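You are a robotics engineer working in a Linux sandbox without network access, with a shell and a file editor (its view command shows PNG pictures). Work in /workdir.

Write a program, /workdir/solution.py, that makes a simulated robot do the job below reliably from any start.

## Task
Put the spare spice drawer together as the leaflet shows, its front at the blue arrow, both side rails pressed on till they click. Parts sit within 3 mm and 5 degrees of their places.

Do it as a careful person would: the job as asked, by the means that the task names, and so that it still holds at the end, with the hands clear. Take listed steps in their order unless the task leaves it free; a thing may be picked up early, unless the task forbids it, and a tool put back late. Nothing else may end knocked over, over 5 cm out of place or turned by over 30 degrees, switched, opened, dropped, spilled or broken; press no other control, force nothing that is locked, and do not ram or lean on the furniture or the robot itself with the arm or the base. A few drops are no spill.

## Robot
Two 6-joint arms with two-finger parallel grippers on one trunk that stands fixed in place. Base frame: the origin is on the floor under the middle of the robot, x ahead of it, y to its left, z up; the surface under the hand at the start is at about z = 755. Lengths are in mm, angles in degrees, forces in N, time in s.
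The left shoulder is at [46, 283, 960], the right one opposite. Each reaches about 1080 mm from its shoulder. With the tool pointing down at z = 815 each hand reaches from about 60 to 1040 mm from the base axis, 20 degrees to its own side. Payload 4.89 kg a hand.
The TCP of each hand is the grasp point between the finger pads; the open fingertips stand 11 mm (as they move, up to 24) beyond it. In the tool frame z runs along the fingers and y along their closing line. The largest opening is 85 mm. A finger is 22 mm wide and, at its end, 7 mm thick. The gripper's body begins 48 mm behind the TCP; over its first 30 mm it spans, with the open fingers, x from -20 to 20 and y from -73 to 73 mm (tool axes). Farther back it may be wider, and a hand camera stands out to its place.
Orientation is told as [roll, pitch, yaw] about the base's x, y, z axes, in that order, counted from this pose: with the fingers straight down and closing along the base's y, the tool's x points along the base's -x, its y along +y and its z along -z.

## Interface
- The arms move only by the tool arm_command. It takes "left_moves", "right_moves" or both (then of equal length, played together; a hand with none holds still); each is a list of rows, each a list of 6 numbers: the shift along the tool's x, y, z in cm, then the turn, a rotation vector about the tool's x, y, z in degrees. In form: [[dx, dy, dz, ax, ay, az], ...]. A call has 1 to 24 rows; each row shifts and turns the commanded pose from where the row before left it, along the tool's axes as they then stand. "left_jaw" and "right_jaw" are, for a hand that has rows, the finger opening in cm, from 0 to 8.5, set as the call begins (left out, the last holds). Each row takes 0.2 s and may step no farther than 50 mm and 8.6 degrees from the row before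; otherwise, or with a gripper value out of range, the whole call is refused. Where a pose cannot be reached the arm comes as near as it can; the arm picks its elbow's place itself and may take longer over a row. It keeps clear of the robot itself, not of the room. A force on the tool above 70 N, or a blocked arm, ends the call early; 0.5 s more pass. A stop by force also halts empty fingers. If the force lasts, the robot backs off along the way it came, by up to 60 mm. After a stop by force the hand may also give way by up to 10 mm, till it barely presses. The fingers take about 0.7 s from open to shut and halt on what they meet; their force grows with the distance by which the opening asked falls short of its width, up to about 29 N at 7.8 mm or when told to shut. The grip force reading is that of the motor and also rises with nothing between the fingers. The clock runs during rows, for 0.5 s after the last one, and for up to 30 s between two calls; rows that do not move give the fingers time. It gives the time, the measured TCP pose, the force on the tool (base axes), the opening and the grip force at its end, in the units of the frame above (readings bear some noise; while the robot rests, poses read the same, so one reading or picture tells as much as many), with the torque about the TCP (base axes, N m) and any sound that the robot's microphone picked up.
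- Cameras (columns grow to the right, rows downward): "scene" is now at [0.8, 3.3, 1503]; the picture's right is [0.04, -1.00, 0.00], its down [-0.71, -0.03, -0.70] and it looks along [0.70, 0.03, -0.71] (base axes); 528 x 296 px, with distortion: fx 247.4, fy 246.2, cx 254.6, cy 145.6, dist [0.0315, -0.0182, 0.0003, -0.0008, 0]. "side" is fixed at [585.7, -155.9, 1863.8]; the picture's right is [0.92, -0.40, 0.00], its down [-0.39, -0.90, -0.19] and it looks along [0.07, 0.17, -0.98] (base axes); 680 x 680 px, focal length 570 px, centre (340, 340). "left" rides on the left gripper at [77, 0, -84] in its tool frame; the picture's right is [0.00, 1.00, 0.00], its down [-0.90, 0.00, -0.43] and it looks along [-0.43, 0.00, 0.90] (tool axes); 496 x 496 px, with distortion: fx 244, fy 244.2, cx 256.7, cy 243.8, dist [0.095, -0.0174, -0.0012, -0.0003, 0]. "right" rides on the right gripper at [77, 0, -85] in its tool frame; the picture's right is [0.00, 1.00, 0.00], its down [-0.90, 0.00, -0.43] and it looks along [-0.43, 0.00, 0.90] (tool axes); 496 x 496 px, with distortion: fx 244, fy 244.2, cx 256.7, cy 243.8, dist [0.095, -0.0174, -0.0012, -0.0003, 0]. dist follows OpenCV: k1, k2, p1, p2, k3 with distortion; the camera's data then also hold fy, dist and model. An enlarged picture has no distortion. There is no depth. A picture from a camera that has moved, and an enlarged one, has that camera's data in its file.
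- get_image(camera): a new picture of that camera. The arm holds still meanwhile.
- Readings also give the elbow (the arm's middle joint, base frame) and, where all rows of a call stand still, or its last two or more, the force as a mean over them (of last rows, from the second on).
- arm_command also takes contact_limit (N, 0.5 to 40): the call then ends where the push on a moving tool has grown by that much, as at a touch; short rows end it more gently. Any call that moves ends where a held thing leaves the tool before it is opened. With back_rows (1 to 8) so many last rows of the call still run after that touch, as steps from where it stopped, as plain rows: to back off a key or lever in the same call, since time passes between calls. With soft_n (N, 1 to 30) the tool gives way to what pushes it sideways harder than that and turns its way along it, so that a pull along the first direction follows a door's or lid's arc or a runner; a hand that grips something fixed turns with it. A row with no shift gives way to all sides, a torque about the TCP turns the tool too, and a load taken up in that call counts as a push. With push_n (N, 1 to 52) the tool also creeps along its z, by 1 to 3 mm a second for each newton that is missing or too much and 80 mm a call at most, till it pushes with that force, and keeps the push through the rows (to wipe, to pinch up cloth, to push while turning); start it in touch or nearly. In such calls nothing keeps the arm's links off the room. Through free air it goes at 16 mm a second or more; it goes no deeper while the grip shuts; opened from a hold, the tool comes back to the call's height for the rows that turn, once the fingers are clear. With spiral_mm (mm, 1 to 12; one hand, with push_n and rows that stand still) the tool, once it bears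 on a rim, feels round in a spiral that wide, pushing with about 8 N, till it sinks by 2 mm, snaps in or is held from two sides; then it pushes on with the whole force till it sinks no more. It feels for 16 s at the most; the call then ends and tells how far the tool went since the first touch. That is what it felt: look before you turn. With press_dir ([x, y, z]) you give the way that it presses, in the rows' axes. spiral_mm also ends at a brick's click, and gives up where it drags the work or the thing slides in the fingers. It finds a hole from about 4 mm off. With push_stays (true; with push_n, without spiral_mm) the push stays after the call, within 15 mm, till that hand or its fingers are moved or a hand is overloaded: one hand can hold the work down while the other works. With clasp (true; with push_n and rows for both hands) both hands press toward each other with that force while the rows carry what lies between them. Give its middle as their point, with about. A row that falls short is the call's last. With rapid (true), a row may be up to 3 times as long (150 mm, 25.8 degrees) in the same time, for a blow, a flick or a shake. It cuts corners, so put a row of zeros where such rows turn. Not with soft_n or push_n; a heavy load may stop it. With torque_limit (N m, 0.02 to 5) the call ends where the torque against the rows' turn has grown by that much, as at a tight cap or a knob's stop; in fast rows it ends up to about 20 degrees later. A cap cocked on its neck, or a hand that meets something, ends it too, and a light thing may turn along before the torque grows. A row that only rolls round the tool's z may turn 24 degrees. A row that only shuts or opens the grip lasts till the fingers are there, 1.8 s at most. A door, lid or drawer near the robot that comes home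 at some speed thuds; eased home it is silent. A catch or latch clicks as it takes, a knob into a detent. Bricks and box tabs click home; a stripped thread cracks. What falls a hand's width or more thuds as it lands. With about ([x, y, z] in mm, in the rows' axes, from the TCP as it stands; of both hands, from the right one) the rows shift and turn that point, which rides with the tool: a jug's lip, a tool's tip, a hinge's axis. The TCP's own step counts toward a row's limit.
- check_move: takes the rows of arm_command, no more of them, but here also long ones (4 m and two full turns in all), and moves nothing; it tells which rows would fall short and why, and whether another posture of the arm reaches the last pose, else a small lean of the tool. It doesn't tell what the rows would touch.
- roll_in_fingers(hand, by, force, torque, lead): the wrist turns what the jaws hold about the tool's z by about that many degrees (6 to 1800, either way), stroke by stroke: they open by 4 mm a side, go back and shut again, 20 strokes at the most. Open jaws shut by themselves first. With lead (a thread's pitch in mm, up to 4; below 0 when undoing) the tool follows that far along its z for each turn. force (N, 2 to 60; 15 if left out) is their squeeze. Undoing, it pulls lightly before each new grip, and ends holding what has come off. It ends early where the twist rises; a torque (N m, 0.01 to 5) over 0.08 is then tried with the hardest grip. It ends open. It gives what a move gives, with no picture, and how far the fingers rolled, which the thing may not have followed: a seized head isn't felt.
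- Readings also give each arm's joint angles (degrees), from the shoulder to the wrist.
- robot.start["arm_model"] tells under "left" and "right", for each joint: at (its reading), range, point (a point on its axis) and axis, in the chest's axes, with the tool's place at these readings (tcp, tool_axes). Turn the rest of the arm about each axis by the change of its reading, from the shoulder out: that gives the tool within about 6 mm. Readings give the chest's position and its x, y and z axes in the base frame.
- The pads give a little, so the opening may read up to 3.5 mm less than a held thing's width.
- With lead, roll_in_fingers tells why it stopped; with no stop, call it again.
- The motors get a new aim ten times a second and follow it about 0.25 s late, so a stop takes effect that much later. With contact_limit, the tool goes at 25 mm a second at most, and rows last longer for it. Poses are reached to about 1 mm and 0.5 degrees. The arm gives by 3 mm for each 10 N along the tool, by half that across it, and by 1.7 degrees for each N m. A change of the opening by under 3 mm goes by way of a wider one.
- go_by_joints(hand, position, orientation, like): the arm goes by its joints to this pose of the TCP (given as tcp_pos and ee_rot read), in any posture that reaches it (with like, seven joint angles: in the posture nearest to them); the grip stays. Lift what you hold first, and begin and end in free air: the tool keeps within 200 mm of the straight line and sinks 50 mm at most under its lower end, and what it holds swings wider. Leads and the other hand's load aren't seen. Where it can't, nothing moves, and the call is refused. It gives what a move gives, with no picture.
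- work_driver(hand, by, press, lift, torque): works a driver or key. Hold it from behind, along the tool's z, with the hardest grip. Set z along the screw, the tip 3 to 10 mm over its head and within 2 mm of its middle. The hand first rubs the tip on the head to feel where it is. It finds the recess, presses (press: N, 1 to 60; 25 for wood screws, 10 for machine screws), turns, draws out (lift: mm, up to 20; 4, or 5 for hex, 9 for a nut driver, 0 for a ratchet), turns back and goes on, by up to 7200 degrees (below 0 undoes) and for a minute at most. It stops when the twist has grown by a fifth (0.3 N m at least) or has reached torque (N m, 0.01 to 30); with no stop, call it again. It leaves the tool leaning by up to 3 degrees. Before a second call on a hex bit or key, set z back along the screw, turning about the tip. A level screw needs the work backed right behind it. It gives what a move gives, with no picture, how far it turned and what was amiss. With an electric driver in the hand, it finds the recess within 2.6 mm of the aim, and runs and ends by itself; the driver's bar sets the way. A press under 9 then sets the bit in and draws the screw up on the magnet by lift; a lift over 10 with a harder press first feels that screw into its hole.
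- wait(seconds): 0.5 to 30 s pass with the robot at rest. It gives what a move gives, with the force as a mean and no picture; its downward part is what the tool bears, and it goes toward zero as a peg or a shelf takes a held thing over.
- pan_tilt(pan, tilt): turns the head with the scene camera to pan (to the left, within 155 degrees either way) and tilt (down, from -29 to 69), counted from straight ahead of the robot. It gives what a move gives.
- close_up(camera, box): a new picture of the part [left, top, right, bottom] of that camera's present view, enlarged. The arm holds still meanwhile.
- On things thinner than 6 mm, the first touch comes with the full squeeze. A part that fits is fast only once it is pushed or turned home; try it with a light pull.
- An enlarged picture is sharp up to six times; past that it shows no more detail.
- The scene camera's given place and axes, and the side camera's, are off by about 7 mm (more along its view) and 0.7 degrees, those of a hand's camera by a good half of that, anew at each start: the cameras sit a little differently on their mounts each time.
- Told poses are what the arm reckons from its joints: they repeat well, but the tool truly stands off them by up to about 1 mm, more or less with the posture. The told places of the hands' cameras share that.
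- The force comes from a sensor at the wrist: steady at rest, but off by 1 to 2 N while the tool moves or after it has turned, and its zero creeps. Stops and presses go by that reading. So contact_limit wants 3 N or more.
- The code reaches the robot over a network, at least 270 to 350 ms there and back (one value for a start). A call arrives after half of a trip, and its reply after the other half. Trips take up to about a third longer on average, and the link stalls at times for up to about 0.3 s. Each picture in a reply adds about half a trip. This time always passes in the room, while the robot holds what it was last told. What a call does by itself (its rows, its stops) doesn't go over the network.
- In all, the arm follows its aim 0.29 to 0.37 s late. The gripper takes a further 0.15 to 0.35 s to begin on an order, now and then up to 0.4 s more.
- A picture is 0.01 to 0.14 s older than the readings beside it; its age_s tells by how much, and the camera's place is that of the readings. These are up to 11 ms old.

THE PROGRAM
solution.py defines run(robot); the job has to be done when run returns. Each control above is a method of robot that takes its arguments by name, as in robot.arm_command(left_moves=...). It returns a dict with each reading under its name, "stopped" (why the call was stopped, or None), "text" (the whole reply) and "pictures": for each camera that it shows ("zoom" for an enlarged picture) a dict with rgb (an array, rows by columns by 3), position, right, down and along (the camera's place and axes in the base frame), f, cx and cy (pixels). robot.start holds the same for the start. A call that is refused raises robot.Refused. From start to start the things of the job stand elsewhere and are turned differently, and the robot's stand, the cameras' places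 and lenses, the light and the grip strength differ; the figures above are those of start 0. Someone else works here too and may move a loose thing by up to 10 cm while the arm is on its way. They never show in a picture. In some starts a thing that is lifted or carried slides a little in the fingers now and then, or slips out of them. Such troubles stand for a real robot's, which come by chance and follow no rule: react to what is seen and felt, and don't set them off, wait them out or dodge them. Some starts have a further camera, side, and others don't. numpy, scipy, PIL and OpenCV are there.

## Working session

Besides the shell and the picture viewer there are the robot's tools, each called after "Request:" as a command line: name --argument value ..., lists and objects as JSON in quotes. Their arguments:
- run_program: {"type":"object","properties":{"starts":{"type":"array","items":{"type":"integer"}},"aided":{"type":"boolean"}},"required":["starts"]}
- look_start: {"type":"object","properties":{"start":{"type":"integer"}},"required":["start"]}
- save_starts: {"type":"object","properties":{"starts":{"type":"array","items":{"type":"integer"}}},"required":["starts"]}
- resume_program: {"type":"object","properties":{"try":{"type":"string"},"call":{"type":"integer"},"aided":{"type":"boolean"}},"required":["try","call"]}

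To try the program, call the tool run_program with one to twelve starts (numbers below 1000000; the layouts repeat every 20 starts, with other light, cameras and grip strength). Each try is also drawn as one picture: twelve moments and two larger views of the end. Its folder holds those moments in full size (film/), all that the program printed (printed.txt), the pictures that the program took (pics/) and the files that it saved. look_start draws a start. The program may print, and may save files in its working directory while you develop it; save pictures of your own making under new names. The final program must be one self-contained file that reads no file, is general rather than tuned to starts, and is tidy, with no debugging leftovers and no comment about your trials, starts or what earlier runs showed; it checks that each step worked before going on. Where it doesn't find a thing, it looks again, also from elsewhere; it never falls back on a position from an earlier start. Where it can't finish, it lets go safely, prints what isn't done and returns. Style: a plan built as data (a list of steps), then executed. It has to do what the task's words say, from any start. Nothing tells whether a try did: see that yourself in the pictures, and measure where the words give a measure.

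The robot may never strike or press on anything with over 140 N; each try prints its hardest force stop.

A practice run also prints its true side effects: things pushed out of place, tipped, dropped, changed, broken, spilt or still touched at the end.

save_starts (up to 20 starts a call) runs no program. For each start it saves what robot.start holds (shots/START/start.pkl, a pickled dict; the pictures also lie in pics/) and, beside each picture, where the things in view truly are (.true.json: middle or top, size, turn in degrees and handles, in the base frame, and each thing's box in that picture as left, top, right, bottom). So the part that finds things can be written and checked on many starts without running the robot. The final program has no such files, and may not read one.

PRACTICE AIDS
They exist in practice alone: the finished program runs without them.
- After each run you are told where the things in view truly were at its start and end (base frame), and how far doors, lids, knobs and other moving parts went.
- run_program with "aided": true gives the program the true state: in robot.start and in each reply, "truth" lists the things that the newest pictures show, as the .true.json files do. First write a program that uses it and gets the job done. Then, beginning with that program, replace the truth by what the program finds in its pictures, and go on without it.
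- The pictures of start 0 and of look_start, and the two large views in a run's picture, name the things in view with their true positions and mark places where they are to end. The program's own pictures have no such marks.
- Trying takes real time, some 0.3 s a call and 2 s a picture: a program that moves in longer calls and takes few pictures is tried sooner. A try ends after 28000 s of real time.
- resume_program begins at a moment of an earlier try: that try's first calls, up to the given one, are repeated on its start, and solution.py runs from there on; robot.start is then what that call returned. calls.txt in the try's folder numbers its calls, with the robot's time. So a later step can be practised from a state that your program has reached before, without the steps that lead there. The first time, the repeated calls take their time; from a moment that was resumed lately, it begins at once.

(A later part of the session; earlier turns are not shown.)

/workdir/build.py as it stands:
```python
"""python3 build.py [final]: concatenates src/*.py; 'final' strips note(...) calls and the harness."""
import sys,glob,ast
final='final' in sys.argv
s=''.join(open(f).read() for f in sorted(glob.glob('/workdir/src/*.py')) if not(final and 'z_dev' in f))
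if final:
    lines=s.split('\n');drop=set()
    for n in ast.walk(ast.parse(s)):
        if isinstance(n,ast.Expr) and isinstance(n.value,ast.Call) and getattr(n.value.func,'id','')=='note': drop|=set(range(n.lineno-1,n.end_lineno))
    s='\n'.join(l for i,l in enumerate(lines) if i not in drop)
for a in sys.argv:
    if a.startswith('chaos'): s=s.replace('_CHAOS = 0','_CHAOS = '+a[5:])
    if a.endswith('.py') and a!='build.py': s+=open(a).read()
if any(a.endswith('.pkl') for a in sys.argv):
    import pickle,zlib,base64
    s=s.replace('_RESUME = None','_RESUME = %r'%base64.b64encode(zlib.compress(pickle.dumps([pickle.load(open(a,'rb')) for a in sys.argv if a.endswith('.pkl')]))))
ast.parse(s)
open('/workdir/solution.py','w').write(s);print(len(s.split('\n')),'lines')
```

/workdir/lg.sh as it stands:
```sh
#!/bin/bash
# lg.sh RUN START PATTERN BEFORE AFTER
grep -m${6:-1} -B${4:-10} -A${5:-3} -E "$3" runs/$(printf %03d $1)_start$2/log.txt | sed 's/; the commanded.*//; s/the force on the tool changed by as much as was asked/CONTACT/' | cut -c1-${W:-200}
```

Request:
run_program --starts '[112,113,114,115,116,117,118,119,120,121,122,123]'

```text
start 112: the program ran to its end; ended at 869 s after 357 calls; force stops 0; side effects: none; picture: runs/023_start112/film.png
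truly, at the start (base frame, mm): drawer base middle [724.0, 22.0, 784.0], turned -85.0 degrees; back panel middle [797.0, 309.0, 790.0], turned -116.0 degrees; drawer front middle [882.0, -284.0, 806.0], turned -85.0 degrees; lengthwise divider middle [750.0, 332.0, 784.0], turned -116.0 degrees; cross divider middle [700.0, 356.0, 784.0], turned -116.0 degrees; cross divider middle [651.0, 380.0, 784.0], turned -116.0 degrees; cross divider middle [601.0, 404.0, 784.0], turned -116.0 degrees; bar handle middle [792.0, -291.0, 793.0], turned -85.0 degrees; label clip middle [570.0, -33.0, 766.0], turned -147.0 degrees; side rail middle [663.0, -303.0, 780.0], turned 5.0 degrees; side rail middle [713.0, -298.0, 780.0], turned 5.0 degrees; panel rack middle [700.0, 356.0, 762.0], turned -116.0 degrees; fittings rack middle [778.0, -293.0, 778.0], turned -85.0 degrees; leaflet middle [976.0, 270.0, 888.0], turned -90.0 degrees
truly, at the end (base frame, mm): drawer base middle [724.0, 22.0, 784.0], turned -85.0 degrees; back panel middle [812.0, 29.0, 792.0], turned -85.0 degrees; drawer front middle [625.0, 14.0, 801.0], turned -85.0 degrees; lengthwise divider middle [724.0, 22.0, 786.0], turned -176.0 degrees; cross divider middle [681.0, 18.0, 786.0], turned 95.0 degrees; cross divider middle [725.0, 22.0, 786.0], turned -85.0 degrees; cross divider middle [767.0, 25.0, 786.0], turned -86.0 degrees; bar handle middle [599.0, 12.0, 827.0], turned -85.0 degrees; label clip middle [615.0, 14.0, 836.0], turned -85.0 degrees; side rail middle [716.0, 126.0, 822.0], turned 95.0 degrees; side rail middle [732.0, -82.0, 822.0], turned 95.0 degrees; panel rack middle [700.0, 356.0, 762.0], turned -116.0 degrees
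While trying to fit the drawer front: the part has left the right hand
The drawer is put together.

start 113: the program ran to its end; ended at 923 s after 346 calls; force stops 0; side effects: none; picture: runs/023_start113/film.png
truly, at the start (base frame, mm): drawer base middle [712.0, -13.0, 784.0], turned 21.0 degrees; back panel middle [806.0, 257.0, 790.0], turned -108.0 degrees; drawer front middle [788.0, -320.0, 806.0], turned -91.0 degrees; lengthwise divider middle [756.0, 273.0, 784.0], turned -108.0 degrees; cross divider middle [704.0, 290.0, 784.0], turned -108.0 degrees; cross divider middle [651.0, 307.0, 784.0], turned -108.0 degrees; cross divider middle [599.0, 325.0, 784.0], turned -108.0 degrees; bar handle middle [697.0, -318.0, 793.0], turned -91.0 degrees; label clip middle [904.0, -313.0, 766.0], turned -8.0 degrees; side rail middle [568.0, -315.0, 780.0], turned -1.0 degrees; side rail middle [618.0, -316.0, 780.0], turned -1.0 degrees; fittings rack middle [683.0, -318.0, 778.0], turned -91.0 degrees; panel rack middle [704.0, 290.0, 762.0], turned -108.0 degrees; leaflet middle [972.0, 224.0, 888.0], turned -91.0 degrees
truly, at the end (base frame, mm): drawer base middle [712.0, -13.0, 784.0], turned 21.0 degrees; back panel middle [681.0, 68.0, 792.0], turned 21.0 degrees; drawer front middle [747.0, -106.0, 801.0], turned 21.0 degrees; lengthwise divider middle [712.0, -13.0, 786.0], turned 111.0 degrees; cross divider middle [727.0, -54.0, 786.0], turned -159.0 degrees; cross divider middle [712.0, -13.0, 786.0], turned -159.0 degrees; cross divider middle [696.0, 26.0, 786.0], turned -159.0 degrees; bar handle middle [756.0, -131.0, 827.0], turned 21.0 degrees; label clip middle [751.0, -116.0, 836.0], turned 21.0 degrees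; side rail middle [615.0, -50.0, 822.0], turned -159.0 degrees; side rail middle [809.0, 24.0, 822.0], turned -159.0 degrees; fittings rack middle [682.0, -318.0, 778.0], turned -91.0 degrees
The drawer is put together.

start 114: the program ran to its end; ended at 811 s after 313 calls; force stops 0; side effects: none; picture: runs/023_start114/film.png
truly, at the start (base frame, mm): drawer base middle [721.0, 21.0, 784.0], turned -107.0 degrees; back panel middle [827.0, 350.0, 790.0], turned -83.0 degrees; drawer front middle [908.0, -267.0, 806.0], turned -92.0 degrees; lengthwise divider middle [775.0, 344.0, 784.0], turned -83.0 degrees; cross divider middle [721.0, 338.0, 784.0], turned -83.0 degrees; cross divider middle [666.0, 332.0, 784.0], turned -83.0 degrees; cross divider middle [611.0, 326.0, 784.0], turned -83.0 degrees; bar handle middle [817.0, -265.0, 793.0], turned -92.0 degrees; label clip middle [573.0, -198.0, 766.0], turned 132.0 degrees; side rail middle [688.0, -261.0, 780.0], turned -2.0 degrees; side rail middle [738.0, -263.0, 780.0], turned -2.0 degrees; fittings rack middle [803.0, -264.0, 778.0], turned -92.0 degrees; panel rack middle [721.0, 338.0, 762.0], turned -83.0 degrees
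truly, at the end (base frame, mm): drawer base middle [720.0, 21.0, 784.0], turned -107.0 degrees; back panel middle [804.0, -5.0, 792.0], turned -107.0 degrees; drawer front middle [626.0, 51.0, 801.0], turned -107.0 degrees; lengthwise divider middle [720.0, 21.0, 786.0], turned -17.0 degrees; cross divider middle [680.0, 34.0, 786.0], turned -107.0 degrees; cross divider middle [721.0, 21.0, 786.0], turned -107.0 degrees; cross divider middle [761.0, 8.0, 786.0], turned -107.0 degrees; bar handle middle [601.0, 59.0, 827.0], turned -107.0 degrees; label clip middle [616.0, 54.0, 836.0], turned -107.0 degrees; side rail middle [751.0, 121.0, 822.0], turned -107.0 degrees; side rail middle [689.0, -78.0, 822.0], turned -107.0 degrees; panel rack middle [722.0, 338.0, 762.0], turned -84.0 degrees
The drawer is put together.

start 115: the program ran to its end; ended at 751 s after 319 calls; force stops 0; side effects: none; picture: runs/023_start115/film.png
truly, at the start (base frame, mm): drawer base middle [697.0, 7.0, 784.0], turned -96.0 degrees; back panel middle [764.0, 269.0, 790.0], turned -88.0 degrees; drawer front middle [872.0, -310.0, 806.0], turned -99.0 degrees; lengthwise divider middle [711.0, 268.0, 784.0], turned -88.0 degrees; cross divider middle [656.0, 266.0, 784.0], turned -88.0 degrees; cross divider middle [601.0, 265.0, 784.0], turned -88.0 degrees; cross divider middle [546.0, 263.0, 784.0], turned -88.0 degrees; bar handle middle [782.0, -296.0, 793.0], turned -99.0 degrees; label clip middle [559.0, -158.0, 766.0], turned 170.0 degrees; side rail middle [654.0, -276.0, 780.0], turned -9.0 degrees; side rail middle [704.0, -284.0, 780.0], turned -9.0 degrees; panel rack middle [656.0, 266.0, 762.0], turned -88.0 degrees; fittings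 rack middle [768.0, -294.0, 778.0], turned -99.0 degrees; leaflet middle [926.0, 230.0, 888.0], turned -89.0 degrees
truly, at the end (base frame, mm): drawer base middle [696.0, 7.0, 784.0], turned -96.0 degrees; back panel middle [783.0, -3.0, 792.0], turned -96.0 degrees; drawer front middle [598.0, 18.0, 801.0], turned -96.0 degrees; lengthwise divider middle [696.0, 7.0, 786.0], turned -6.0 degrees; cross divider middle [654.0, 12.0, 786.0], turned -96.0 degrees; cross divider middle [697.0, 7.0, 786.0], turned -96.0 degrees; cross divider middle [739.0, 2.0, 786.0], turned -96.0 degrees; bar handle middle [572.0, 21.0, 827.0], turned -96.0 degrees; label clip middle [588.0, 19.0, 836.0], turned -96.0 degrees; side rail middle [708.0, 111.0, 822.0], turned -97.0 degrees; side rail middle [685.0, -96.0, 822.0], turned -96.0 degrees; panel rack middle [656.0, 266.0, 762.0], turned -88.0 degrees
The drawer is put together.

start 116: the program ran to its end; ended at 853 s after 356 calls; force stops 0; side effects: none; picture: runs/023_start116/film.png
truly, at the start (base frame, mm): drawer base middle [678.0, 44.0, 784.0], turned 79.0 degrees; back panel middle [800.0, 306.0, 790.0], turned -98.0 degrees; drawer front middle [790.0, -282.0, 806.0], turned -90.0 degrees; lengthwise divider middle [748.0, 313.0, 784.0], turned -98.0 degrees; cross divider middle [694.0, 321.0, 784.0], turned -98.0 degrees; cross divider middle [639.0, 329.0, 784.0], turned -98.0 degrees; cross divider middle [585.0, 336.0, 784.0], turned -98.0 degrees; bar handle middle [699.0, -282.0, 793.0], turned -90.0 degrees; label clip middle [943.0, -273.0, 766.0], turned 65.0 degrees; side rail middle [570.0, -281.0, 780.0], turned 0.0 degrees; side rail middle [620.0, -282.0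, 780.0], turned 0.0 degrees; fittings rack middle [685.0, -282.0, 778.0], turned -90.0 degrees; panel rack middle [694.0, 321.0, 762.0], turned -98.0 degrees; leaflet middle [959.0, 184.0, 888.0], turned -88.0 degrees
truly, at the end (base frame, mm): drawer base middle [678.0, 45.0, 784.0], turned 79.0 degrees; back panel middle [592.0, 61.0, 792.0], turned 79.0 degrees; drawer front middle [776.0, 26.0, 801.0], turned 79.0 degrees; lengthwise divider middle [678.0, 45.0, 786.0], turned 169.0 degrees; cross divider middle [721.0, 37.0, 786.0], turned 80.0 degrees; cross divider middle [678.0, 45.0, 786.0], turned 80.0 degrees; cross divider middle [636.0, 53.0, 786.0], turned 79.0 degrees; bar handle middle [802.0, 22.0, 827.0], turned 79.0 degrees; label clip middle [786.0, 25.0, 836.0], turned 80.0 degrees; side rail middle [659.0, -57.0, 822.0], turned -101.0 degrees; side rail middle [697.0, 147.0, 822.0], turned -100.0 degrees; panel rack middle [694.0, 321.0, 762.0], turned -98.0 degrees; fittings rack middle [686.0, -282.0, 778.0], turned -90.0 degrees
The drawer is put together.

start 117: the program ran to its end; ended at 886 s after 328 calls; force stops 0; side effects: none; picture: runs/023_start117/film.png
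truly, at the start (base frame, mm): drawer base middle [676.0, -8.0, 784.0], turned 85.0 degrees; back panel middle [756.0, 249.0, 790.0], turned -90.0 degrees; drawer front middle [850.0, -319.0, 806.0], turned -74.0 degrees; lengthwise divider middle [704.0, 248.0, 784.0], turned -90.0 degrees; cross divider middle [649.0, 248.0, 784.0], turned -90.0 degrees; cross divider middle [594.0, 247.0, 784.0], turned -90.0 degrees; cross divider middle [539.0, 247.0, 784.0], turned -90.0 degrees; bar handle middle [763.0, -344.0, 793.0], turned -74.0 degrees; label clip middle [653.0, -183.0, 766.0], turned 38.0 degrees; side rail middle [639.0, -381.0, 780.0], turned 16.0 degrees; side rail middle [687.0, -367.0, 780.0], turned 16.0 degrees; fittings rack middle [750.0, -348.0, 778.0], turned -74.0 degrees; panel rack middle [649.0, 248.0, 762.0], turned -90.0 degrees; leaflet middle [915.0, 67.0, 888.0], turned -86.0 degrees
truly, at the end (base frame, mm): drawer base middle [675.0, -8.0, 784.0], turned 85.0 degrees; back panel middle [588.0, 1.0, 792.0], turned 85.0 degrees; drawer front middle [774.0, -16.0, 801.0], turned 85.0 degrees; lengthwise divider middle [675.0, -8.0, 786.0], turned -5.0 degrees; cross divider middle [718.0, -12.0, 786.0], turned -95.0 degrees; cross divider middle [675.0, -8.0, 786.0], turned -95.0 degrees; cross divider middle [632.0, -4.0, 786.0], turned -95.0 degrees; bar handle middle [800.0, -19.0, 827.0], turned 85.0 degrees; label clip middle [785.0, -17.0, 836.0], turned 85.0 degrees; side rail middle [666.0, -111.0, 822.0], turned 85.0 degrees; side rail middle [685.0, 96.0, 822.0], turned 85.0 degrees; fittings rack middle [749.0, -349.0, 778.0], turned -74.0 degrees; panel rack middle [650.0, 248.0, 762.0], turned -90.0 degrees
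The drawer is put together.

start 118: the program ran to its end; ended at 294 s after 95 calls; force stops 0; side effects: none; picture: runs/023_start118/film.png
truly, at the start (base frame, mm): drawer base middle [724.0, -52.0, 784.0], turned -93.0 degrees; back panel middle [817.0, 201.0, 790.0], turned -89.0 degrees; drawer front middle [808.0, -389.0, 806.0], turned -101.0 degrees; lengthwise divider middle [765.0, 200.0, 784.0], turned -89.0 degrees; cross divider middle [710.0, 198.0, 784.0], turned -89.0 degrees; cross divider middle [655.0, 197.0, 784.0], turned -89.0 degrees; cross divider middle [600.0, 195.0, 784.0], turned -89.0 degrees; bar handle middle [718.0, -372.0, 793.0], turned -101.0 degrees; label clip middle [575.0, -149.0, 766.0], turned -128.0 degrees; side rail middle [592.0, -348.0, 780.0], turned -11.0 degrees; side rail middle [641.0, -358.0, 780.0], turned -11.0 degrees; panel rack middle [710.0, 198.0, 762.0], turned -89.0 degrees; fittings rack middle [705.0, -370.0, 778.0], turned -101.0 degrees; leaflet middle [971.0, 208.0, 888.0], turned -90.0 degrees
truly, at the end (base frame, mm): drawer base middle [724.0, -52.0, 784.0], turned -93.0 degrees; back panel middle [590.0, 379.0, 784.0], turned -124.0 degrees; drawer front middle [808.0, -389.0, 806.0], turned -101.0 degrees; lengthwise divider middle [765.0, 200.0, 784.0], turned -89.0 degrees; cross divider middle [710.0, 198.0, 784.0], turned -89.0 degrees; cross divider middle [655.0, 197.0, 784.0], turned -89.0 degrees; cross divider middle [600.0, 195.0, 784.0], turned -89.0 degrees; bar handle middle [718.0, -372.0, 793.0], turned -101.0 degrees; label clip middle [893.0, -202.0, 766.0], turned -129.0 degrees; side rail middle [592.0, -348.0, 780.0], turned -11.0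 degrees; side rail middle [641.0, -358.0, 780.0], turned -11.0 degrees; fittings rack middle [705.0, -370.0, 778.0], turned -101.0 degrees
While trying to fit the back panel: the left arm finds no clear way
While trying to fit the back panel: the left arm finds no clear way
While trying to fit the back panel: the left arm finds no clear way
Not done: fit the back panel; fit the drawer front; fit the lengthwise divider; fit the rear cross divider; fit the middle cross divider; fit the front cross divider; fit the left side rail; fit the right side rail; fit the bar handle; fit the label clip; look the drawer over

start 119: the program ran to its end; ended at 874 s after 327 calls; force stops 0; side effects: none; picture: runs/023_start119/film.png
truly, at the start (base frame, mm): drawer base middle [563.0, 57.0, 784.0], turned -172.0 degrees; back panel middle [658.0, 403.0, 790.0], turned -81.0 degrees; drawer front middle [667.0, -255.0, 806.0], turned -86.0 degrees; lengthwise divider middle [606.0, 395.0, 784.0], turned -81.0 degrees; cross divider middle [552.0, 386.0, 784.0], turned -81.0 degrees; cross divider middle [497.0, 377.0, 784.0], turned -81.0 degrees; cross divider middle [443.0, 368.0, 784.0], turned -81.0 degrees; bar handle middle [576.0, -261.0, 793.0], turned -86.0 degrees; label clip middle [575.0, -124.0, 766.0], turned -21.0 degrees; side rail middle [447.0, -270.0, 780.0], turned 4.0 degrees; side rail middle [497.0, -266.0, 780.0], turned 4.0 degrees; fittings rack middle [562.0, -262.0, 778.0], turned -86.0 degrees; leaflet middle [820.0, 255.0, 888.0], turned -91.0 degrees; panel rack middle [552.0, 386.0, 762.0], turned -81.0 degrees
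truly, at the end (base frame, mm): drawer base middle [563.0, 57.0, 784.0], turned -172.0 degrees; back panel middle [575.0, -30.0, 792.0], turned -172.0 degrees; drawer front middle [548.0, 155.0, 801.0], turned -172.0 degrees; lengthwise divider middle [563.0, 57.0, 786.0], turned -82.0 degrees; cross divider middle [556.0, 99.0, 786.0], turned -172.0 degrees; cross divider middle [563.0, 56.0, 786.0], turned -172.0 degrees; cross divider middle [569.0, 14.0, 786.0], turned 8.0 degrees; bar handle middle [545.0, 181.0, 827.0], turned -172.0 degrees; label clip middle [546.0, 165.0, 836.0], turned 8.0 degrees; side rail middle [666.0, 72.0, 822.0], turned -172.0 degrees; side rail middle [460.0, 42.0, 822.0], turned -172.0 degrees; panel rack middle [552.0, 386.0, 762.0], turned -81.0 degrees; fittings rack middle [562.0, -262.0, 778.0], turned -86.0 degrees
The drawer is put together.

start 120: the program ran to its end; ended at 796 s after 346 calls; force stops 0; side effects: none; picture: runs/023_start120/film.png
truly, at the start (base frame, mm): drawer base middle [709.0, 33.0, 784.0], turned -99.0 degrees; back panel middle [805.0, 331.0, 790.0], turned -93.0 degrees; drawer front middle [789.0, -348.0, 806.0], turned -99.0 degrees; lengthwise divider middle [753.0, 334.0, 784.0], turned -93.0 degrees; cross divider middle [698.0, 337.0, 784.0], turned -93.0 degrees; cross divider middle [643.0, 340.0, 784.0], turned -93.0 degrees; cross divider middle [588.0, 344.0, 784.0], turned -93.0 degrees; bar handle middle [699.0, -334.0, 793.0], turned -99.0 degrees; label clip middle [961.0, -261.0, 766.0], turned -55.0 degrees; side rail middle [572.0, -314.0, 780.0], turned -9.0 degrees; side rail middle [621.0, -322.0, 780.0], turned -9.0 degrees; panel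 rack middle [698.0, 337.0, 762.0], turned -93.0 degrees; fittings rack middle [685.0, -332.0, 778.0], turned -99.0 degrees; leaflet middle [970.0, 224.0, 888.0], turned -91.0 degrees
truly, at the end (base frame, mm): drawer base middle [709.0, 33.0, 784.0], turned -99.0 degrees; back panel middle [796.0, 19.0, 792.0], turned -99.0 degrees; drawer front middle [611.0, 48.0, 801.0], turned -99.0 degrees; lengthwise divider middle [709.0, 33.0, 786.0], turned -9.0 degrees; cross divider middle [666.0, 40.0, 786.0], turned -99.0 degrees; cross divider middle [709.0, 33.0, 786.0], turned -99.0 degrees; cross divider middle [751.0, 26.0, 786.0], turned -99.0 degrees; bar handle middle [585.0, 53.0, 827.0], turned -99.0 degrees; label clip middle [601.0, 50.0, 836.0], turned 81.0 degrees; side rail middle [725.0, 136.0, 822.0], turned -99.0 degrees; side rail middle [693.0, -70.0, 822.0], turned -99.0 degrees; fittings rack middle [685.0, -332.0, 778.0], turned -99.0 degrees; panel rack middle [698.0, 337.0, 762.0], turned -93.0 degrees
While trying to fit the label clip: the label clip does not lie as it seemed to
The drawer is put together.

start 121: the program ran to its end; ended at 824 s after 318 calls; force stops 0; side effects: none; picture: runs/023_start121/film.png
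truly, at the start (base frame, mm): drawer base middle [683.0, -29.0, 784.0], turned -94.0 degrees; back panel middle [754.0, 205.0, 790.0], turned -112.0 degrees; drawer front middle [802.0, -419.0, 806.0], turned -102.0 degrees; lengthwise divider middle [706.0, 225.0, 784.0], turned -112.0 degrees; cross divider middle [655.0, 246.0, 784.0], turned -112.0 degrees; cross divider middle [604.0, 267.0, 784.0], turned -112.0 degrees; cross divider middle [553.0, 288.0, 784.0], turned -112.0 degrees; bar handle middle [713.0, -400.0, 793.0], turned -102.0 degrees; label clip middle [624.0, -191.0, 766.0], turned 167.0 degrees; side rail middle [586.0, -373.0, 780.0], turned -12.0 degrees; side rail middle [635.0, -384.0, 780.0], turned -12.0 degrees; panel rack middle [655.0, 246.0, 762.0], turned -112.0 degrees; fittings rack middle [699.0, -397.0, 778.0], turned -102.0 degrees; leaflet middle [926.0, 170.0, 888.0], turned -90.0 degrees
truly, at the end (base frame, mm): drawer base middle [683.0, -30.0, 784.0], turned -94.0 degrees; back panel middle [770.0, -36.0, 792.0], turned -94.0 degrees; drawer front middle [584.0, -23.0, 801.0], turned -94.0 degrees; lengthwise divider middle [683.0, -30.0, 786.0], turned 176.0 degrees; cross divider middle [640.0, -27.0, 786.0], turned 86.0 degrees; cross divider middle [683.0, -30.0, 786.0], turned 86.0 degrees; cross divider middle [726.0, -32.0, 786.0], turned 86.0 degrees; bar handle middle [558.0, -21.0, 827.0], turned -94.0 degrees; label clip middle [574.0, -22.0, 836.0], turned -94.0 degrees; side rail middle [690.0, 74.0, 822.0], turned -94.0 degrees; side rail middle [675.0, -133.0, 822.0], turned 86.0 degrees; fittings rack middle [699.0, -397.0, 778.0], turned -102.0 degrees
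The drawer is put together.

start 122: the program ran to its end; ended at 1000 s after 342 calls; force stops 0; side effects: none; picture: runs/023_start122/film.png
truly, at the start (base frame, mm): drawer base middle [701.0, 0.0, 784.0], turned -86.0 degrees; back panel middle [754.0, 287.0, 790.0], turned -97.0 degrees; drawer front middle [872.0, -294.0, 806.0], turned -73.0 degrees; lengthwise divider middle [702.0, 293.0, 784.0], turned -97.0 degrees; cross divider middle [648.0, 300.0, 784.0], turned -97.0 degrees; cross divider middle [593.0, 307.0, 784.0], turned -97.0 degrees; cross divider middle [539.0, 314.0, 784.0], turned -97.0 degrees; bar handle middle [785.0, -320.0, 793.0], turned -73.0 degrees; label clip middle [548.0, 117.0, 766.0], turned 112.0 degrees; side rail middle [661.0, -357.0, 780.0], turned 17.0 degrees; side rail middle [709.0, -343.0, 780.0], turned 17.0 degrees; fittings rack middle [771.0, -324.0, 778.0], turned -73.0 degrees; panel rack middle [648.0, 300.0, 762.0], turned -97.0 degrees; leaflet middle [926.0, 198.0, 888.0], turned -91.0 degrees
truly, at the end (base frame, mm): drawer base middle [702.0, 0.0, 784.0], turned -86.0 degrees; back panel middle [789.0, 6.0, 792.0], turned -86.0 degrees; drawer front middle [603.0, -6.0, 801.0], turned -86.0 degrees; lengthwise divider middle [702.0, 0.0, 786.0], turned 4.0 degrees; cross divider middle [659.0, -3.0, 786.0], turned 94.0 degrees; cross divider middle [701.0, 0.0, 786.0], turned 94.0 degrees; cross divider middle [745.0, 3.0, 786.0], turned 94.0 degrees; bar handle middle [576.0, -8.0, 827.0], turned -86.0 degrees; label clip middle [592.0, -7.0, 836.0], turned -86.0 degrees; side rail middle [695.0, 104.0, 822.0], turned 94.0 degrees; side rail middle [708.0, -104.0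, 822.0], turned -86.0 degrees; panel rack middle [648.0, 300.0, 762.0], turned -97.0 degrees
The drawer is put together.

start 123: the program ran to its end; ended at 883 s after 323 calls; force stops 0; side effects: none; picture: runs/023_start123/film.png
truly, at the start (base frame, mm): drawer base middle [571.0, 22.0, 784.0], turned -83.0 degrees; back panel middle [659.0, 364.0, 790.0], turned -96.0 degrees; drawer front middle [767.0, -227.0, 806.0], turned -68.0 degrees; lengthwise divider middle [607.0, 369.0, 784.0], turned -96.0 degrees; cross divider middle [552.0, 375.0, 784.0], turned -96.0 degrees; cross divider middle [497.0, 380.0, 784.0], turned -96.0 degrees; cross divider middle [443.0, 386.0, 784.0], turned -96.0 degrees; bar handle middle [683.0, -261.0, 793.0], turned -68.0 degrees; label clip middle [777.0, -25.0, 766.0], turned -173.0 degrees; side rail middle [563.0, -309.0, 780.0], turned 22.0 degrees; side rail middle [609.0, -290.0, 780.0], turned 22.0 degrees; fittings rack middle [670.0, -266.0, 778.0], turned -68.0 degrees; panel rack middle [552.0, 375.0, 762.0], turned -96.0 degrees; leaflet middle [819.0, 273.0, 888.0], turned -89.0 degrees
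truly, at the end (base frame, mm): drawer base middle [571.0, 22.0, 784.0], turned -83.0 degrees; back panel middle [658.0, 33.0, 792.0], turned -83.0 degrees; drawer front middle [472.0, 10.0, 801.0], turned -83.0 degrees; lengthwise divider middle [571.0, 22.0, 786.0], turned -173.0 degrees; cross divider middle [528.0, 17.0, 786.0], turned 97.0 degrees; cross divider middle [571.0, 22.0, 786.0], turned -83.0 degrees; cross divider middle [614.0, 28.0, 786.0], turned -83.0 degrees; bar handle middle [446.0, 7.0, 827.0], turned -83.0 degrees; label clip middle [462.0, 9.0, 836.0], turned -83.0 degrees; side rail middle [558.0, 126.0, 822.0], turned 97.0 degrees; side rail middle [584.0, -81.0, 822.0], turned 97.0 degrees; panel rack middle [553.0, 375.0, 762.0], turned -96.0 degrees; fittings rack middle [670.0, -266.0, 778.0], turned -68.0 degrees
The drawer is put together.
```

View /workdir/runs/023_start118/film.png

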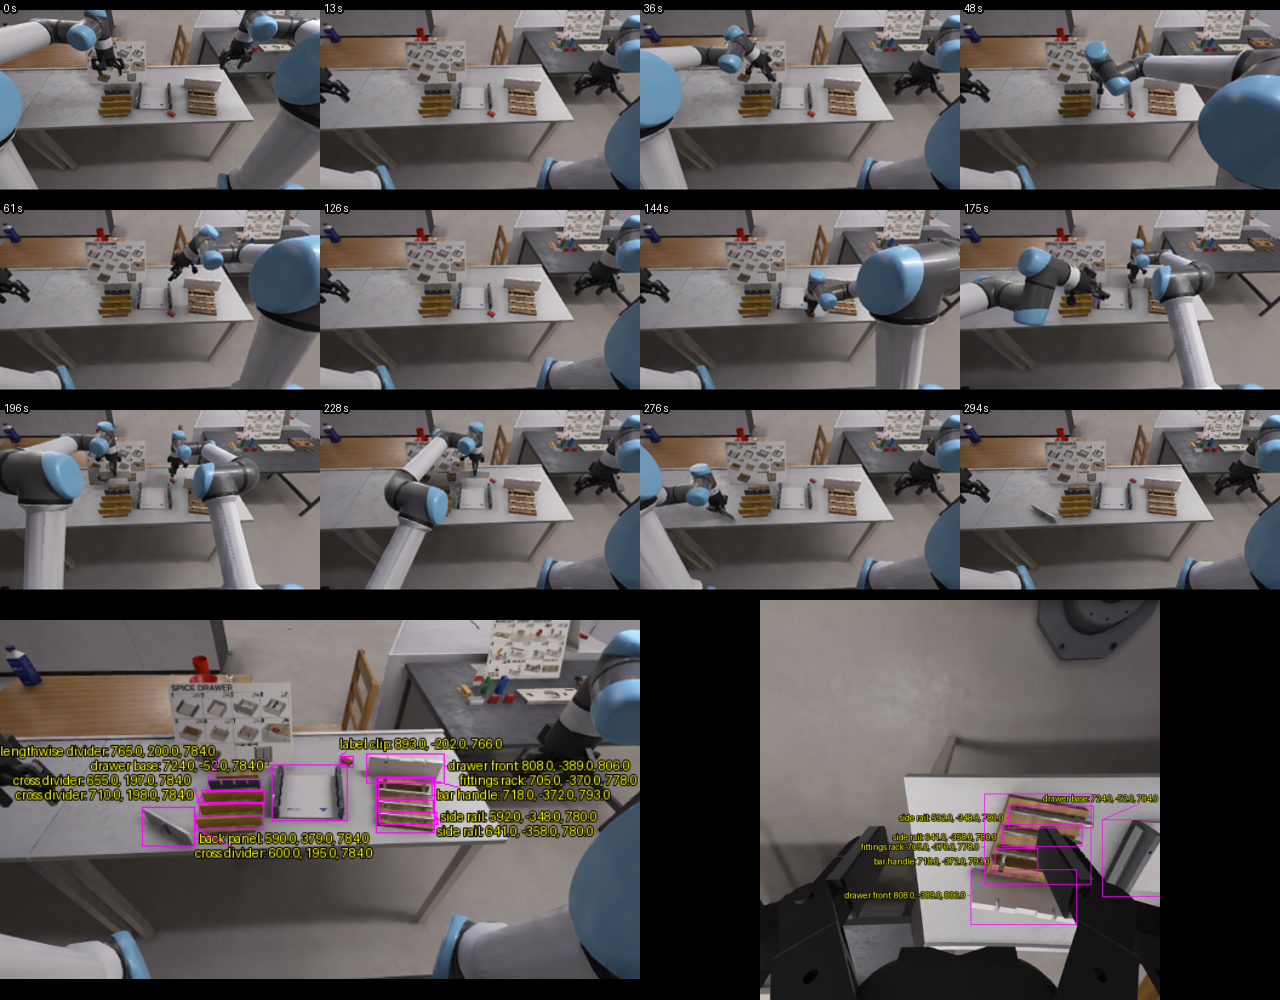

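```bash
cd /workdir; cp solution.py old/final_023.py; ls runs/023_start118; sed -n 40,96p runs/023_start118/calls.txt | cut -c1-150
```

```text
calls.txt
film
film.png
pics
printed.txt
solution.py
40 152.6 s arm_command
41 152.9 s close_up
42 164.8 s arm_command
43 170.6 s arm_command
44 172.7 s arm_command
45 174.8 s arm_command
46 176.9 s arm_command
47 177.2 s close_up
48 177.7 s close_up
49 178.2 s close_up
50 183.5 s arm_command
51 183.8 s close_up
52 184.3 s close_up
53 184.8 s close_up
54 186.7 s arm_command
55 189.8 s arm_command
56 192.0 s arm_command
57 195.5 s arm_command
58 200.5 s arm_command
59 203.8 s arm_command
60 208.1 s arm_command
61 208.5 s close_up
62 209.0 s close_up
63 209.4 s close_up
64 212.7 s arm_command
65 212.9 s close_up
66 213.4 s close_up
67 213.9 s close_up
68 216.4 s arm_command
69 218.8 s arm_command
70 227.7 s arm_command
71 229.3 s arm_command
72 230.8 s arm_command
73 231.1 s close_up
74 231.8 s close_up
75 236.3 s arm_command
76 236.6 s close_up
77 245.2 s arm_command
78 246.8 s arm_command
79 248.3 s arm_command
80 248.7 s close_up
81 249.3 s close_up
82 253.3 s arm_command
83 253.6 s close_up
84 261.2 s arm_command
85 262.8 s arm_command
86 264.3 s arm_command
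87 269.8 s arm_command
88 275.6 s arm_command
89 277.6 s arm_command
90 279.7 s arm_command
91 281.9 s arm_command
92 283.7 s arm_command
93 285.2 s arm_command
94 291.3 s arm_command
95 293.8 s arm_command
```

```bash
cd /workdir && python3 build.py; cat pt.py
```

```text
2166 lines
"""Planner test from saved states: python3 pt.py rp/013_start21/state131.pkl ..."""
from fake import *
import fake
def restore(path):
    st=pickle.load(open(path,'rb'));r=Fake(0);r.start=st['start'];r.r=dict(r.start)
    s=Job(r)
    for n,(local,parent,seen) in st['things'].items(): t=s.things[n];t.local,t.parent,t.last_seen=local,s.things.get(parent),seen
    s.table.local,s.clicked,s.calibrated=pose(z=st['level']),st['clicked'],True
    for a,h,aim in zip(s.arms,st['held'],st['aims']):
        a.held=s.things.get(h);r.T[a.name]=aim;a.aim=aim;a.follow([],jaw=12 if h else 30)
    n=int(path.split('start')[1].split('/')[0])%20
    j=Job(Fake(n));j.setup(n);s.leaflet.local=j.leaflet.local
    return s,st['name']
def rpy(T): return np.r_[T[:3,3],Rotation.from_matrix(T[:3,:3]).as_euler('xyz',degrees=True)]
if __name__=='__main__':
    for p in sys.argv[1:]:
        s,name=restore(p);OUT.clear();t=time.time();g['ATTEMPTS']=1
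        T=s.things[name].world
        print(p,name,rpy(T),'axes',(T[:3,:3].T*100).ravel(),'base',rpy(s.base.world),'racks',rpy(s.racks[0].world),rpy(s.racks[1].world))
        s.park();s.carry_out(Step('fit',Assembly.mount,name));s.carry_out(Step('w',Assembly.withdraw,None))
        print('   %ds'%(time.time()-t),' | '.join(OUT),flush=True)
```

Request:
run_program --starts '[118]'

```text
start 118: the program ran to its end; ended at 764 s after 355 calls; force stops 0; side effects: none; picture: runs/024_start118/film.png
truly, at the start (base frame, mm): drawer base middle [724.0, -52.0, 784.0], turned -93.0 degrees; back panel middle [817.0, 201.0, 790.0], turned -89.0 degrees; drawer front middle [808.0, -389.0, 806.0], turned -101.0 degrees; lengthwise divider middle [765.0, 200.0, 784.0], turned -89.0 degrees; cross divider middle [710.0, 198.0, 784.0], turned -89.0 degrees; cross divider middle [655.0, 197.0, 784.0], turned -89.0 degrees; cross divider middle [600.0, 195.0, 784.0], turned -89.0 degrees; bar handle middle [718.0, -372.0, 793.0], turned -101.0 degrees; label clip middle [575.0, -149.0, 766.0], turned -128.0 degrees; side rail middle [592.0, -348.0, 780.0], turned -11.0 degrees; side rail middle [641.0, -358.0, 780.0], turned -11.0 degrees; panel rack middle [710.0, 198.0, 762.0], turned -89.0 degrees; fittings rack middle [705.0, -370.0, 778.0], turned -101.0 degrees; leaflet middle [971.0, 208.0, 888.0], turned -90.0 degrees
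truly, at the end (base frame, mm): drawer base middle [723.0, -52.0, 784.0], turned -93.0 degrees; back panel middle [811.0, -57.0, 792.0], turned -93.0 degrees; drawer front middle [624.0, -46.0, 801.0], turned -93.0 degrees; lengthwise divider middle [724.0, -52.0, 786.0], turned -3.0 degrees; cross divider middle [681.0, -50.0, 786.0], turned -93.0 degrees; cross divider middle [724.0, -53.0, 786.0], turned -94.0 degrees; cross divider middle [766.0, -55.0, 786.0], turned -93.0 degrees; bar handle middle [598.0, -44.0, 827.0], turned -93.0 degrees; label clip middle [614.0, -45.0, 836.0], turned -93.0 degrees; side rail middle [730.0, 51.0, 822.0], turned -93.0 degrees; side rail middle [717.0, -156.0, 822.0], turned 87.0 degrees; fittings rack middle [705.0, -370.0, 778.0], turned -101.0 degrees
While trying to keep the label clip within reach: there is no room to put the label clip down
The drawer is put together.
```

```bash
cd /workdir && grep -n -E "leaflet|hold|PRINT" runs/024_start118/log.txt | cut -c1-200 | head -12; W=200 ./lg.sh 024 118 "hold back panel" 14 26; ls runs/023_start118/pics | sed -n '60,100p' | tr '\n' ' '; cat replay.py
```

```text
6:#4 17s table leaflet [853.77 222.51 760.00 -0.00 30.00 -0.97]
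22:#13 83s leaflet leaflet [875.91 210.00 760.21 -0.00 30.00 -0.46] M(0.65 0.42)
39:#26 176s hold label clip right 18 [0.00 0.00 28.20 127.28 127.28 0.00]
48:PRINT While trying to keep the label clip within reach: there is no room to put the label clip down
62:#33 316s hold back panel left 18 [-2.50 0.00 50.49 127.28 127.28 0.00]
94:#50 401s hold drawer front right 18 [-19.00 0.00 77.45 127.28 -127.28 0.00]
121:#64 480s hold lengthwise divider left 18 [0.00 0.00 42.41 127.28 127.28 0.00]
148:#78 572s hold rear cross divider left 18 [0.00 22.00 42.41 127.28 127.28 0.00]
174:#92 641s hold middle cross divider left 18 [0.00 22.00 42.41 127.28 127.28 0.00]
200:#106 709s hold front cross divider left 18 [0.00 22.00 42.41 127.28 127.28 0.00]
226:#120 777s hold left side rail right 18 [-0.01 0.00 14.50 -127.27 127.27 -0.03]
251:#131 855s hold right side rail right 18 [0.01 0.00 14.50 -127.26 -127.26 0.04]
068_zoom.png 069_zoom.json 069_zoom.png 071_zoom.json 071_zoom.png 081_zoom.json 081_zoom.png 082_zoom.json 082_zoom.png 083_zoom.json 083_zoom.png 085_zoom.json 085_zoom.png 086_zoom.json 086_zoom.png 087_zoom.json 087_zoom.png 094_zoom.json 094_zoom.png 095_zoom.json 095_zoom.png 097_zoom.json 097_zoom.png 102_zoom.json 102_zoom.png 103_zoom.json 103_zoom.png 105_zoom.json 105_zoom.png """python3 replay.py RUN: feeds a run's recorded replies to the current sources; output in rp/"""
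import os;os.environ['OPENBLAS_NUM_THREADS']='1'
import sys,glob,pickle,cv2,shutil,numpy as np
from PIL import Image
def records(run):
    d='/workdir/runs/'+run;f=open(d+'/replies.pkl','rb');out=[]
    pics=iter(sorted(glob.glob(d+'/pics/*_zoom.png'),key=lambda p:int(os.path.basename(p).split('_')[0])))
    while True:
        try: n,kw,r=pickle.load(f)
        except EOFError: return out
        for c,p in r['pictures'].items():
            if n=='start': p['rgb']=cv2.imdecode(p['rgb'],1)
            elif c=='zoom': p['file']=next(pics,None)
        out.append((n,kw,r))
class Replay:
    replay=1
    class Refused(Exception): pass
    def __init__(s,run): s.rec=records(run);s.start=s.rec[0][2];s.i=0
    def __getattr__(s,name):
        def call(**kw):
            s.i+=1
            if s.i>=len(s.rec): raise SystemExit('end of record')
            n,k,r=s.rec[s.i]
            if n!=name or k.get('camera')!=kw.get('camera') or ('left_moves' in k)!=('left_moves' in kw): raise SystemExit(f'diverged at call {s.i}: {n} vs {name}')
            r=dict(r);r['pictures']={c:{**p,'rgb':np.array(Image.open(p['file']).convert('RGB'))} for c,p in r['pictures'].items()}
            return r
        return call
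def load(out='/workdir/rp'):
    g={'__name__':'sol'}
    for f in sorted(glob.glob('/workdir/'+os.environ.get('SRC','src')+'/[a-y]*.py'))+['/workdir/src/z_dev.py']: exec(compile(open(f).read(),f,'exec'),g)
    shutil.rmtree(out,ignore_errors=True);os.makedirs(out);g['_LOG']['dir']=out
    return g
if __name__=='__main__':
    g=load('/workdir/rp/'+sys.argv[1]);g['_LOG']['all']='all' in sys.argv;g['_CHAOS']=next((int(a[5:]) for a in sys.argv if a.startswith('chaos')),0);g['run'](Replay(sys.argv[1]))grep: runs/020_start118/log.txt: No such file or directory
```

```bash
cd /workdir && cat lg.sh; sed -n 39,93p runs/024_start118/log.txt | cut -c1-170; cat runs/023_start118/pics/081_zoom.json | tr -d ' \n' | cut -c1-700; ls runs/023_start118/pics | grep -c zoom.png; grep -c close_up runs/023_start118/calls.txt; ls runs/023_start118/pics | grep -v zoom | head -20 | tr '\n' ' '
```

```text
#!/bin/bash
# lg.sh RUN START PATTERN BEFORE AFTER
grep -m${6:-1} -B${4:-10} -A${5:-3} -E "$3" runs/$(printf %03d $1)_start$2/log.txt | sed 's/; the commanded.*//; s/the force on the tool changed by as much as was asked/CONTACT/' | cut -c1-${W:-200}
#26 176s hold label clip right 18 [0.00 0.00 28.20 127.28 127.28 0.00]
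  c32 t128 R n13 {'jaw': 4.1} [575.5, -147.8, 837.5] [0.6, 0.5, 51.4] F [0.3, 2.2, 0.6] w 40.80
#27 183s settle label clip [574.39 -147.87 755.20 0.46 0.57 141.43] True M(0.87 0.72)
  c35 t130 R n4 {'jaw': 4.1} [574.9, -146.8, 822.7] [-0.3, -0.2, 51.4] F [0.5, 2.1, 0.6] w 40.80
  c36 t134 R n12 {'contact_limit': 8} [575.0, -147.5, 783.2] [-0.3, -0.2, 51.4] F [-0.2, 0.1, -0.1] w 40.80
  c37 t136 R n4 {'jaw': 0.0} [575.0, -147.4, 783.4] [-0.3, -0.2, 51.4] F [0.2, 0.1, 0.4] w 23.20
  c38 t140 R n13  [574.6, -147.8, 891.9] [-0.3, -0.2, 51.4] F [-0.2, 0.1, 0.1] w 23.20
  c40 t144 L n14 {'jaw': 8.5} [458.2, 21.0, 1088.7] [0.2, -42.8, -55.0] F [1.1, -2.2, -1.7] w 85.20
#28 207s settle label clip [0.80 2.51 25.96 -179.88 -1.50 89.61] True M(0.56 0.35) M(0.81 0.59) M(0.80 0.59) M(0.81 0.58) M(0.81 0.58) M(0.81 0.58) M(0.81 0.59) M(0.70 0.
PRINT While trying to keep the label clip within reach: there is no room to put the label clip down
  c42 t172 R n3  [574.7, -147.8, 891.9] [-0.3, -0.2, 51.4] F [-0.1, 0.3, 0.0] w 23.20
  c43 t176 L n14 {'jaw': 8.5} [450.6, 519.9, 1059.9] [0.0, 0.0, -0.1] F [-0.1, -0.4, 0.1] w 85.20
#29 267s settle base [722.99 -51.63 755.21 0.00 0.00 -3.65] True M(0.82 0.49) M(0.82 0.49) M(0.82 0.49)
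  c46 t183 L n18 {'jaw': 8.5} [523.7, -9.0, 1064.7] [0.0, -39.9, -69.8] F [2.0, -2.9, -2.5] w 85.20
#30 278s settle label clip [0.62 1.70 26.66 -179.12 -1.61 90.43] True M(0.79 0.58)
  c49 t190 L n24 {'jaw': 8.5} [624.3, -5.0, 1061.6] [0.1, 36.9, 69.8] F [-0.1, 2.1, 1.8] w 85.20
#31 287s settle label clip [0.47 2.22 26.67 179.73 -0.80 90.01] True M(0.70 0.55)
  c51 t196 R n13  [892.8, -200.5, 891.5] [-0.6, -0.1, 51.5] F [-0.2, -0.1, -0.1] w 23.20
  c52 t202 R n24 {'contact_limit': 5} [893.2, -200.5, 795.6] [-0.6, -0.1, 51.5] F [0.2, -0.1, 0.0] w 23.20
  c53 t204 R n5 {'contact_limit': 5} [893.0, -201.0, 783.3] [-0.5, -0.2, 51.5] F [0.0, -0.1, 0.5] w 23.20 stopped in row 5 (right hand): the force on the tool changed by 
  c54 t206 R n4 {'jaw': 3.1} [893.0, -201.0, 783.3] [-0.5, -0.1, 51.5] F [-0.2, -0.1, 0.0] w 31.20
  c55 t208 R n6  [892.6, -201.0, 838.8] [-0.5, -0.1, 51.5] F [0.1, 0.0, -0.8] w 31.20
#32 315s settle label clip [891.90 -201.57 755.29 -0.25 1.11 141.39] True M(0.84 0.67)
#33 316s hold back panel left 18 [-2.50 0.00 50.49 127.28 127.28 0.00]
  c59 t216 L n24 {'jaw': 3.1} [783.7, 163.7, 901.1] [-4.3, -3.9, -61.1] F [1.7, -2.7, -2.6] w 30.80
  c60 t218 L n7 {'jaw': 3.1} [817.1, 199.3, 867.0] [0.3, 0.7, -88.4] F [2.1, -3.3, -3.1] w 30.80
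#34 327s settle back panel [109.94 0.24 6.46 0.02 0.63 -0.03] True M(0.81 0.58)
  c64 t221 L n4 {'jaw': 3.1} [817.5, 199.4, 852.3] [-0.7, 0.3, -88.8] F [2.5, -3.3, -3.0] w 30.80
  c65 t225 L n12 {'contact_limit': 8} [817.4, 199.8, 812.7] [-0.7, -0.1, -88.8] F [-0.3, -0.2, -0.1] w 30.80
  c66 t227 L n4 {'jaw': 0.0} [817.4, 199.8, 812.8] [-0.7, -0.2, -88.8] F [-0.4, 0.3, -0.2] w 12.80
  c67 t230 L n13  [817.4, 199.8, 915.0] [-0.7, -0.2, -88.8] F [-0.2, 0.1, -0.6] w 12.80
  c68 t235 R n16  [450.5, -520.0, 1059.4] [-0.2, -0.1, -0.1] F [-0.6, -1.9, -0.4] w 31.20
  c69 t238 L n11  [809.3, -57.5, 914.1] [0.1, 0.0, -93.8] F [0.0, -0.2, -1.1] w 12.80
  c70 t242 R n16 {'jaw': 8.5} [751.7, -225.1, 972.9] [-0.1, -47.9, 70.2] F [2.0, 0.4, 0.5] w 85.20
#35 360s settle back panel [0.96 2.98 51.28 179.94 0.48 90.38] True M(0.81 0.67)
#36 360s settle base [723.52 -52.71 755.21 0.00 0.00 -3.60] True M(0.71 0.56)
#37 361s watch back panel [0.75 3.14 51.15 -179.87 0.51 90.24] M(0.88 0.78) [-0.32 0.84 99.36 0.10 -0.64 -0.42]
  c74 t247 L n7  [810.0, -59.6, 872.4] [-0.5, 0.1, -93.8] F [0.1, 0.1, -0.6] w 12.80
#38 368s settle back panel [1.21 2.96 51.42 -179.88 0.27 90.20] True M(0.82 0.63)
#39 369s settle base [723.45 -52.80 755.22 0.01 -0.00 -3.61] True M(0.73 0.62)
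#40 369s watch back panel [0.77 3.02 50.78 -179.88 0.26 90.13] M(0.85 0.74) [-0.76 -0.10 57.95 0.21 0.20 -0.30]
  c78 t251 L n3  [811.0, -59.6, 871.2] [-0.5, 0.1, -93.3] F [-0.1, 0.1, -1.1] w 12.80
#41 377s settle back panel [1.40 2.93 51.11 -179.83 0.21 90.22] True M(0.83 0.67)
#42 377s settle base [723.54 -52.62 755.22 0.01 -0.00 -3.58] True M(0.74 0.60)
#43 377s watch back panel [0.90 3.04 50.80 -179.91 0.22 90.15] M(0.86 0.75) [0.28 -0.22 56.66 0.18 0.25 0.15]
  c82 t255 L n3  [811.2, -58.6, 872.3] [-0.5, 0.1, -93.3] F [-0.4, 0.0, -1.2] w 12.80
  c83 t260 L n16 {'contact_limit': 8} [810.6, -59.4, 814.6] [-0.1, -0.2, -93.3] F [-0.1, -0.1, 4.2] w 12.80
#44 387s pushed 0 2.10
#45 391s settle back panel [1.49 3.11 51.14 -179.73 0.11 90.28] True M(0.85 0.73)
#46 392s settle base [723.65 -52.50 755.23 0.02 -0.00 -3.62] True M(0.73 0.54)
#47 392s watch back panel [0.96 3.01 51.32 -179.79 -0.08 90.25] M(0.89 0.79) [0.09 -0.33 -0.17 0.01 0.14 0.08]
  c87 t264 L n4 {'jaw': 2.1} [810.6, -59.4, 814.6] [-0.2, -0.2, -93.3] F [0.2, -0.1, 0.5] w 21.20
  c88 t266 L n6  [810.7, -59.3, 867.1] [-0.1, -0.2, -93.3] F [0.1, 0.1, 0.3] w 21.20
#48 401s settle back panel [90.22 -0.21 7.98 0.07 -0.11 0.12] True M(0.86 0.77)
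#49 401s seated back panel [0.15 -0.26 -0.02] 0.18
{"position":[815.0,18.4,998.2],"right":[0.998,-0.0631,-0.0016],"down":[-0.0562,-0.9014,0.4295],"along":[-0.0285,-0.4285,-0.9031],"f":261.4,"cx":255.6,"cy":243.4,"age_s":0.037}
40
40
000_left.json 000_left.png 000_right.json 000_right.png 000_scene.json 000_scene.png 000_side.json 000_side.png 
```

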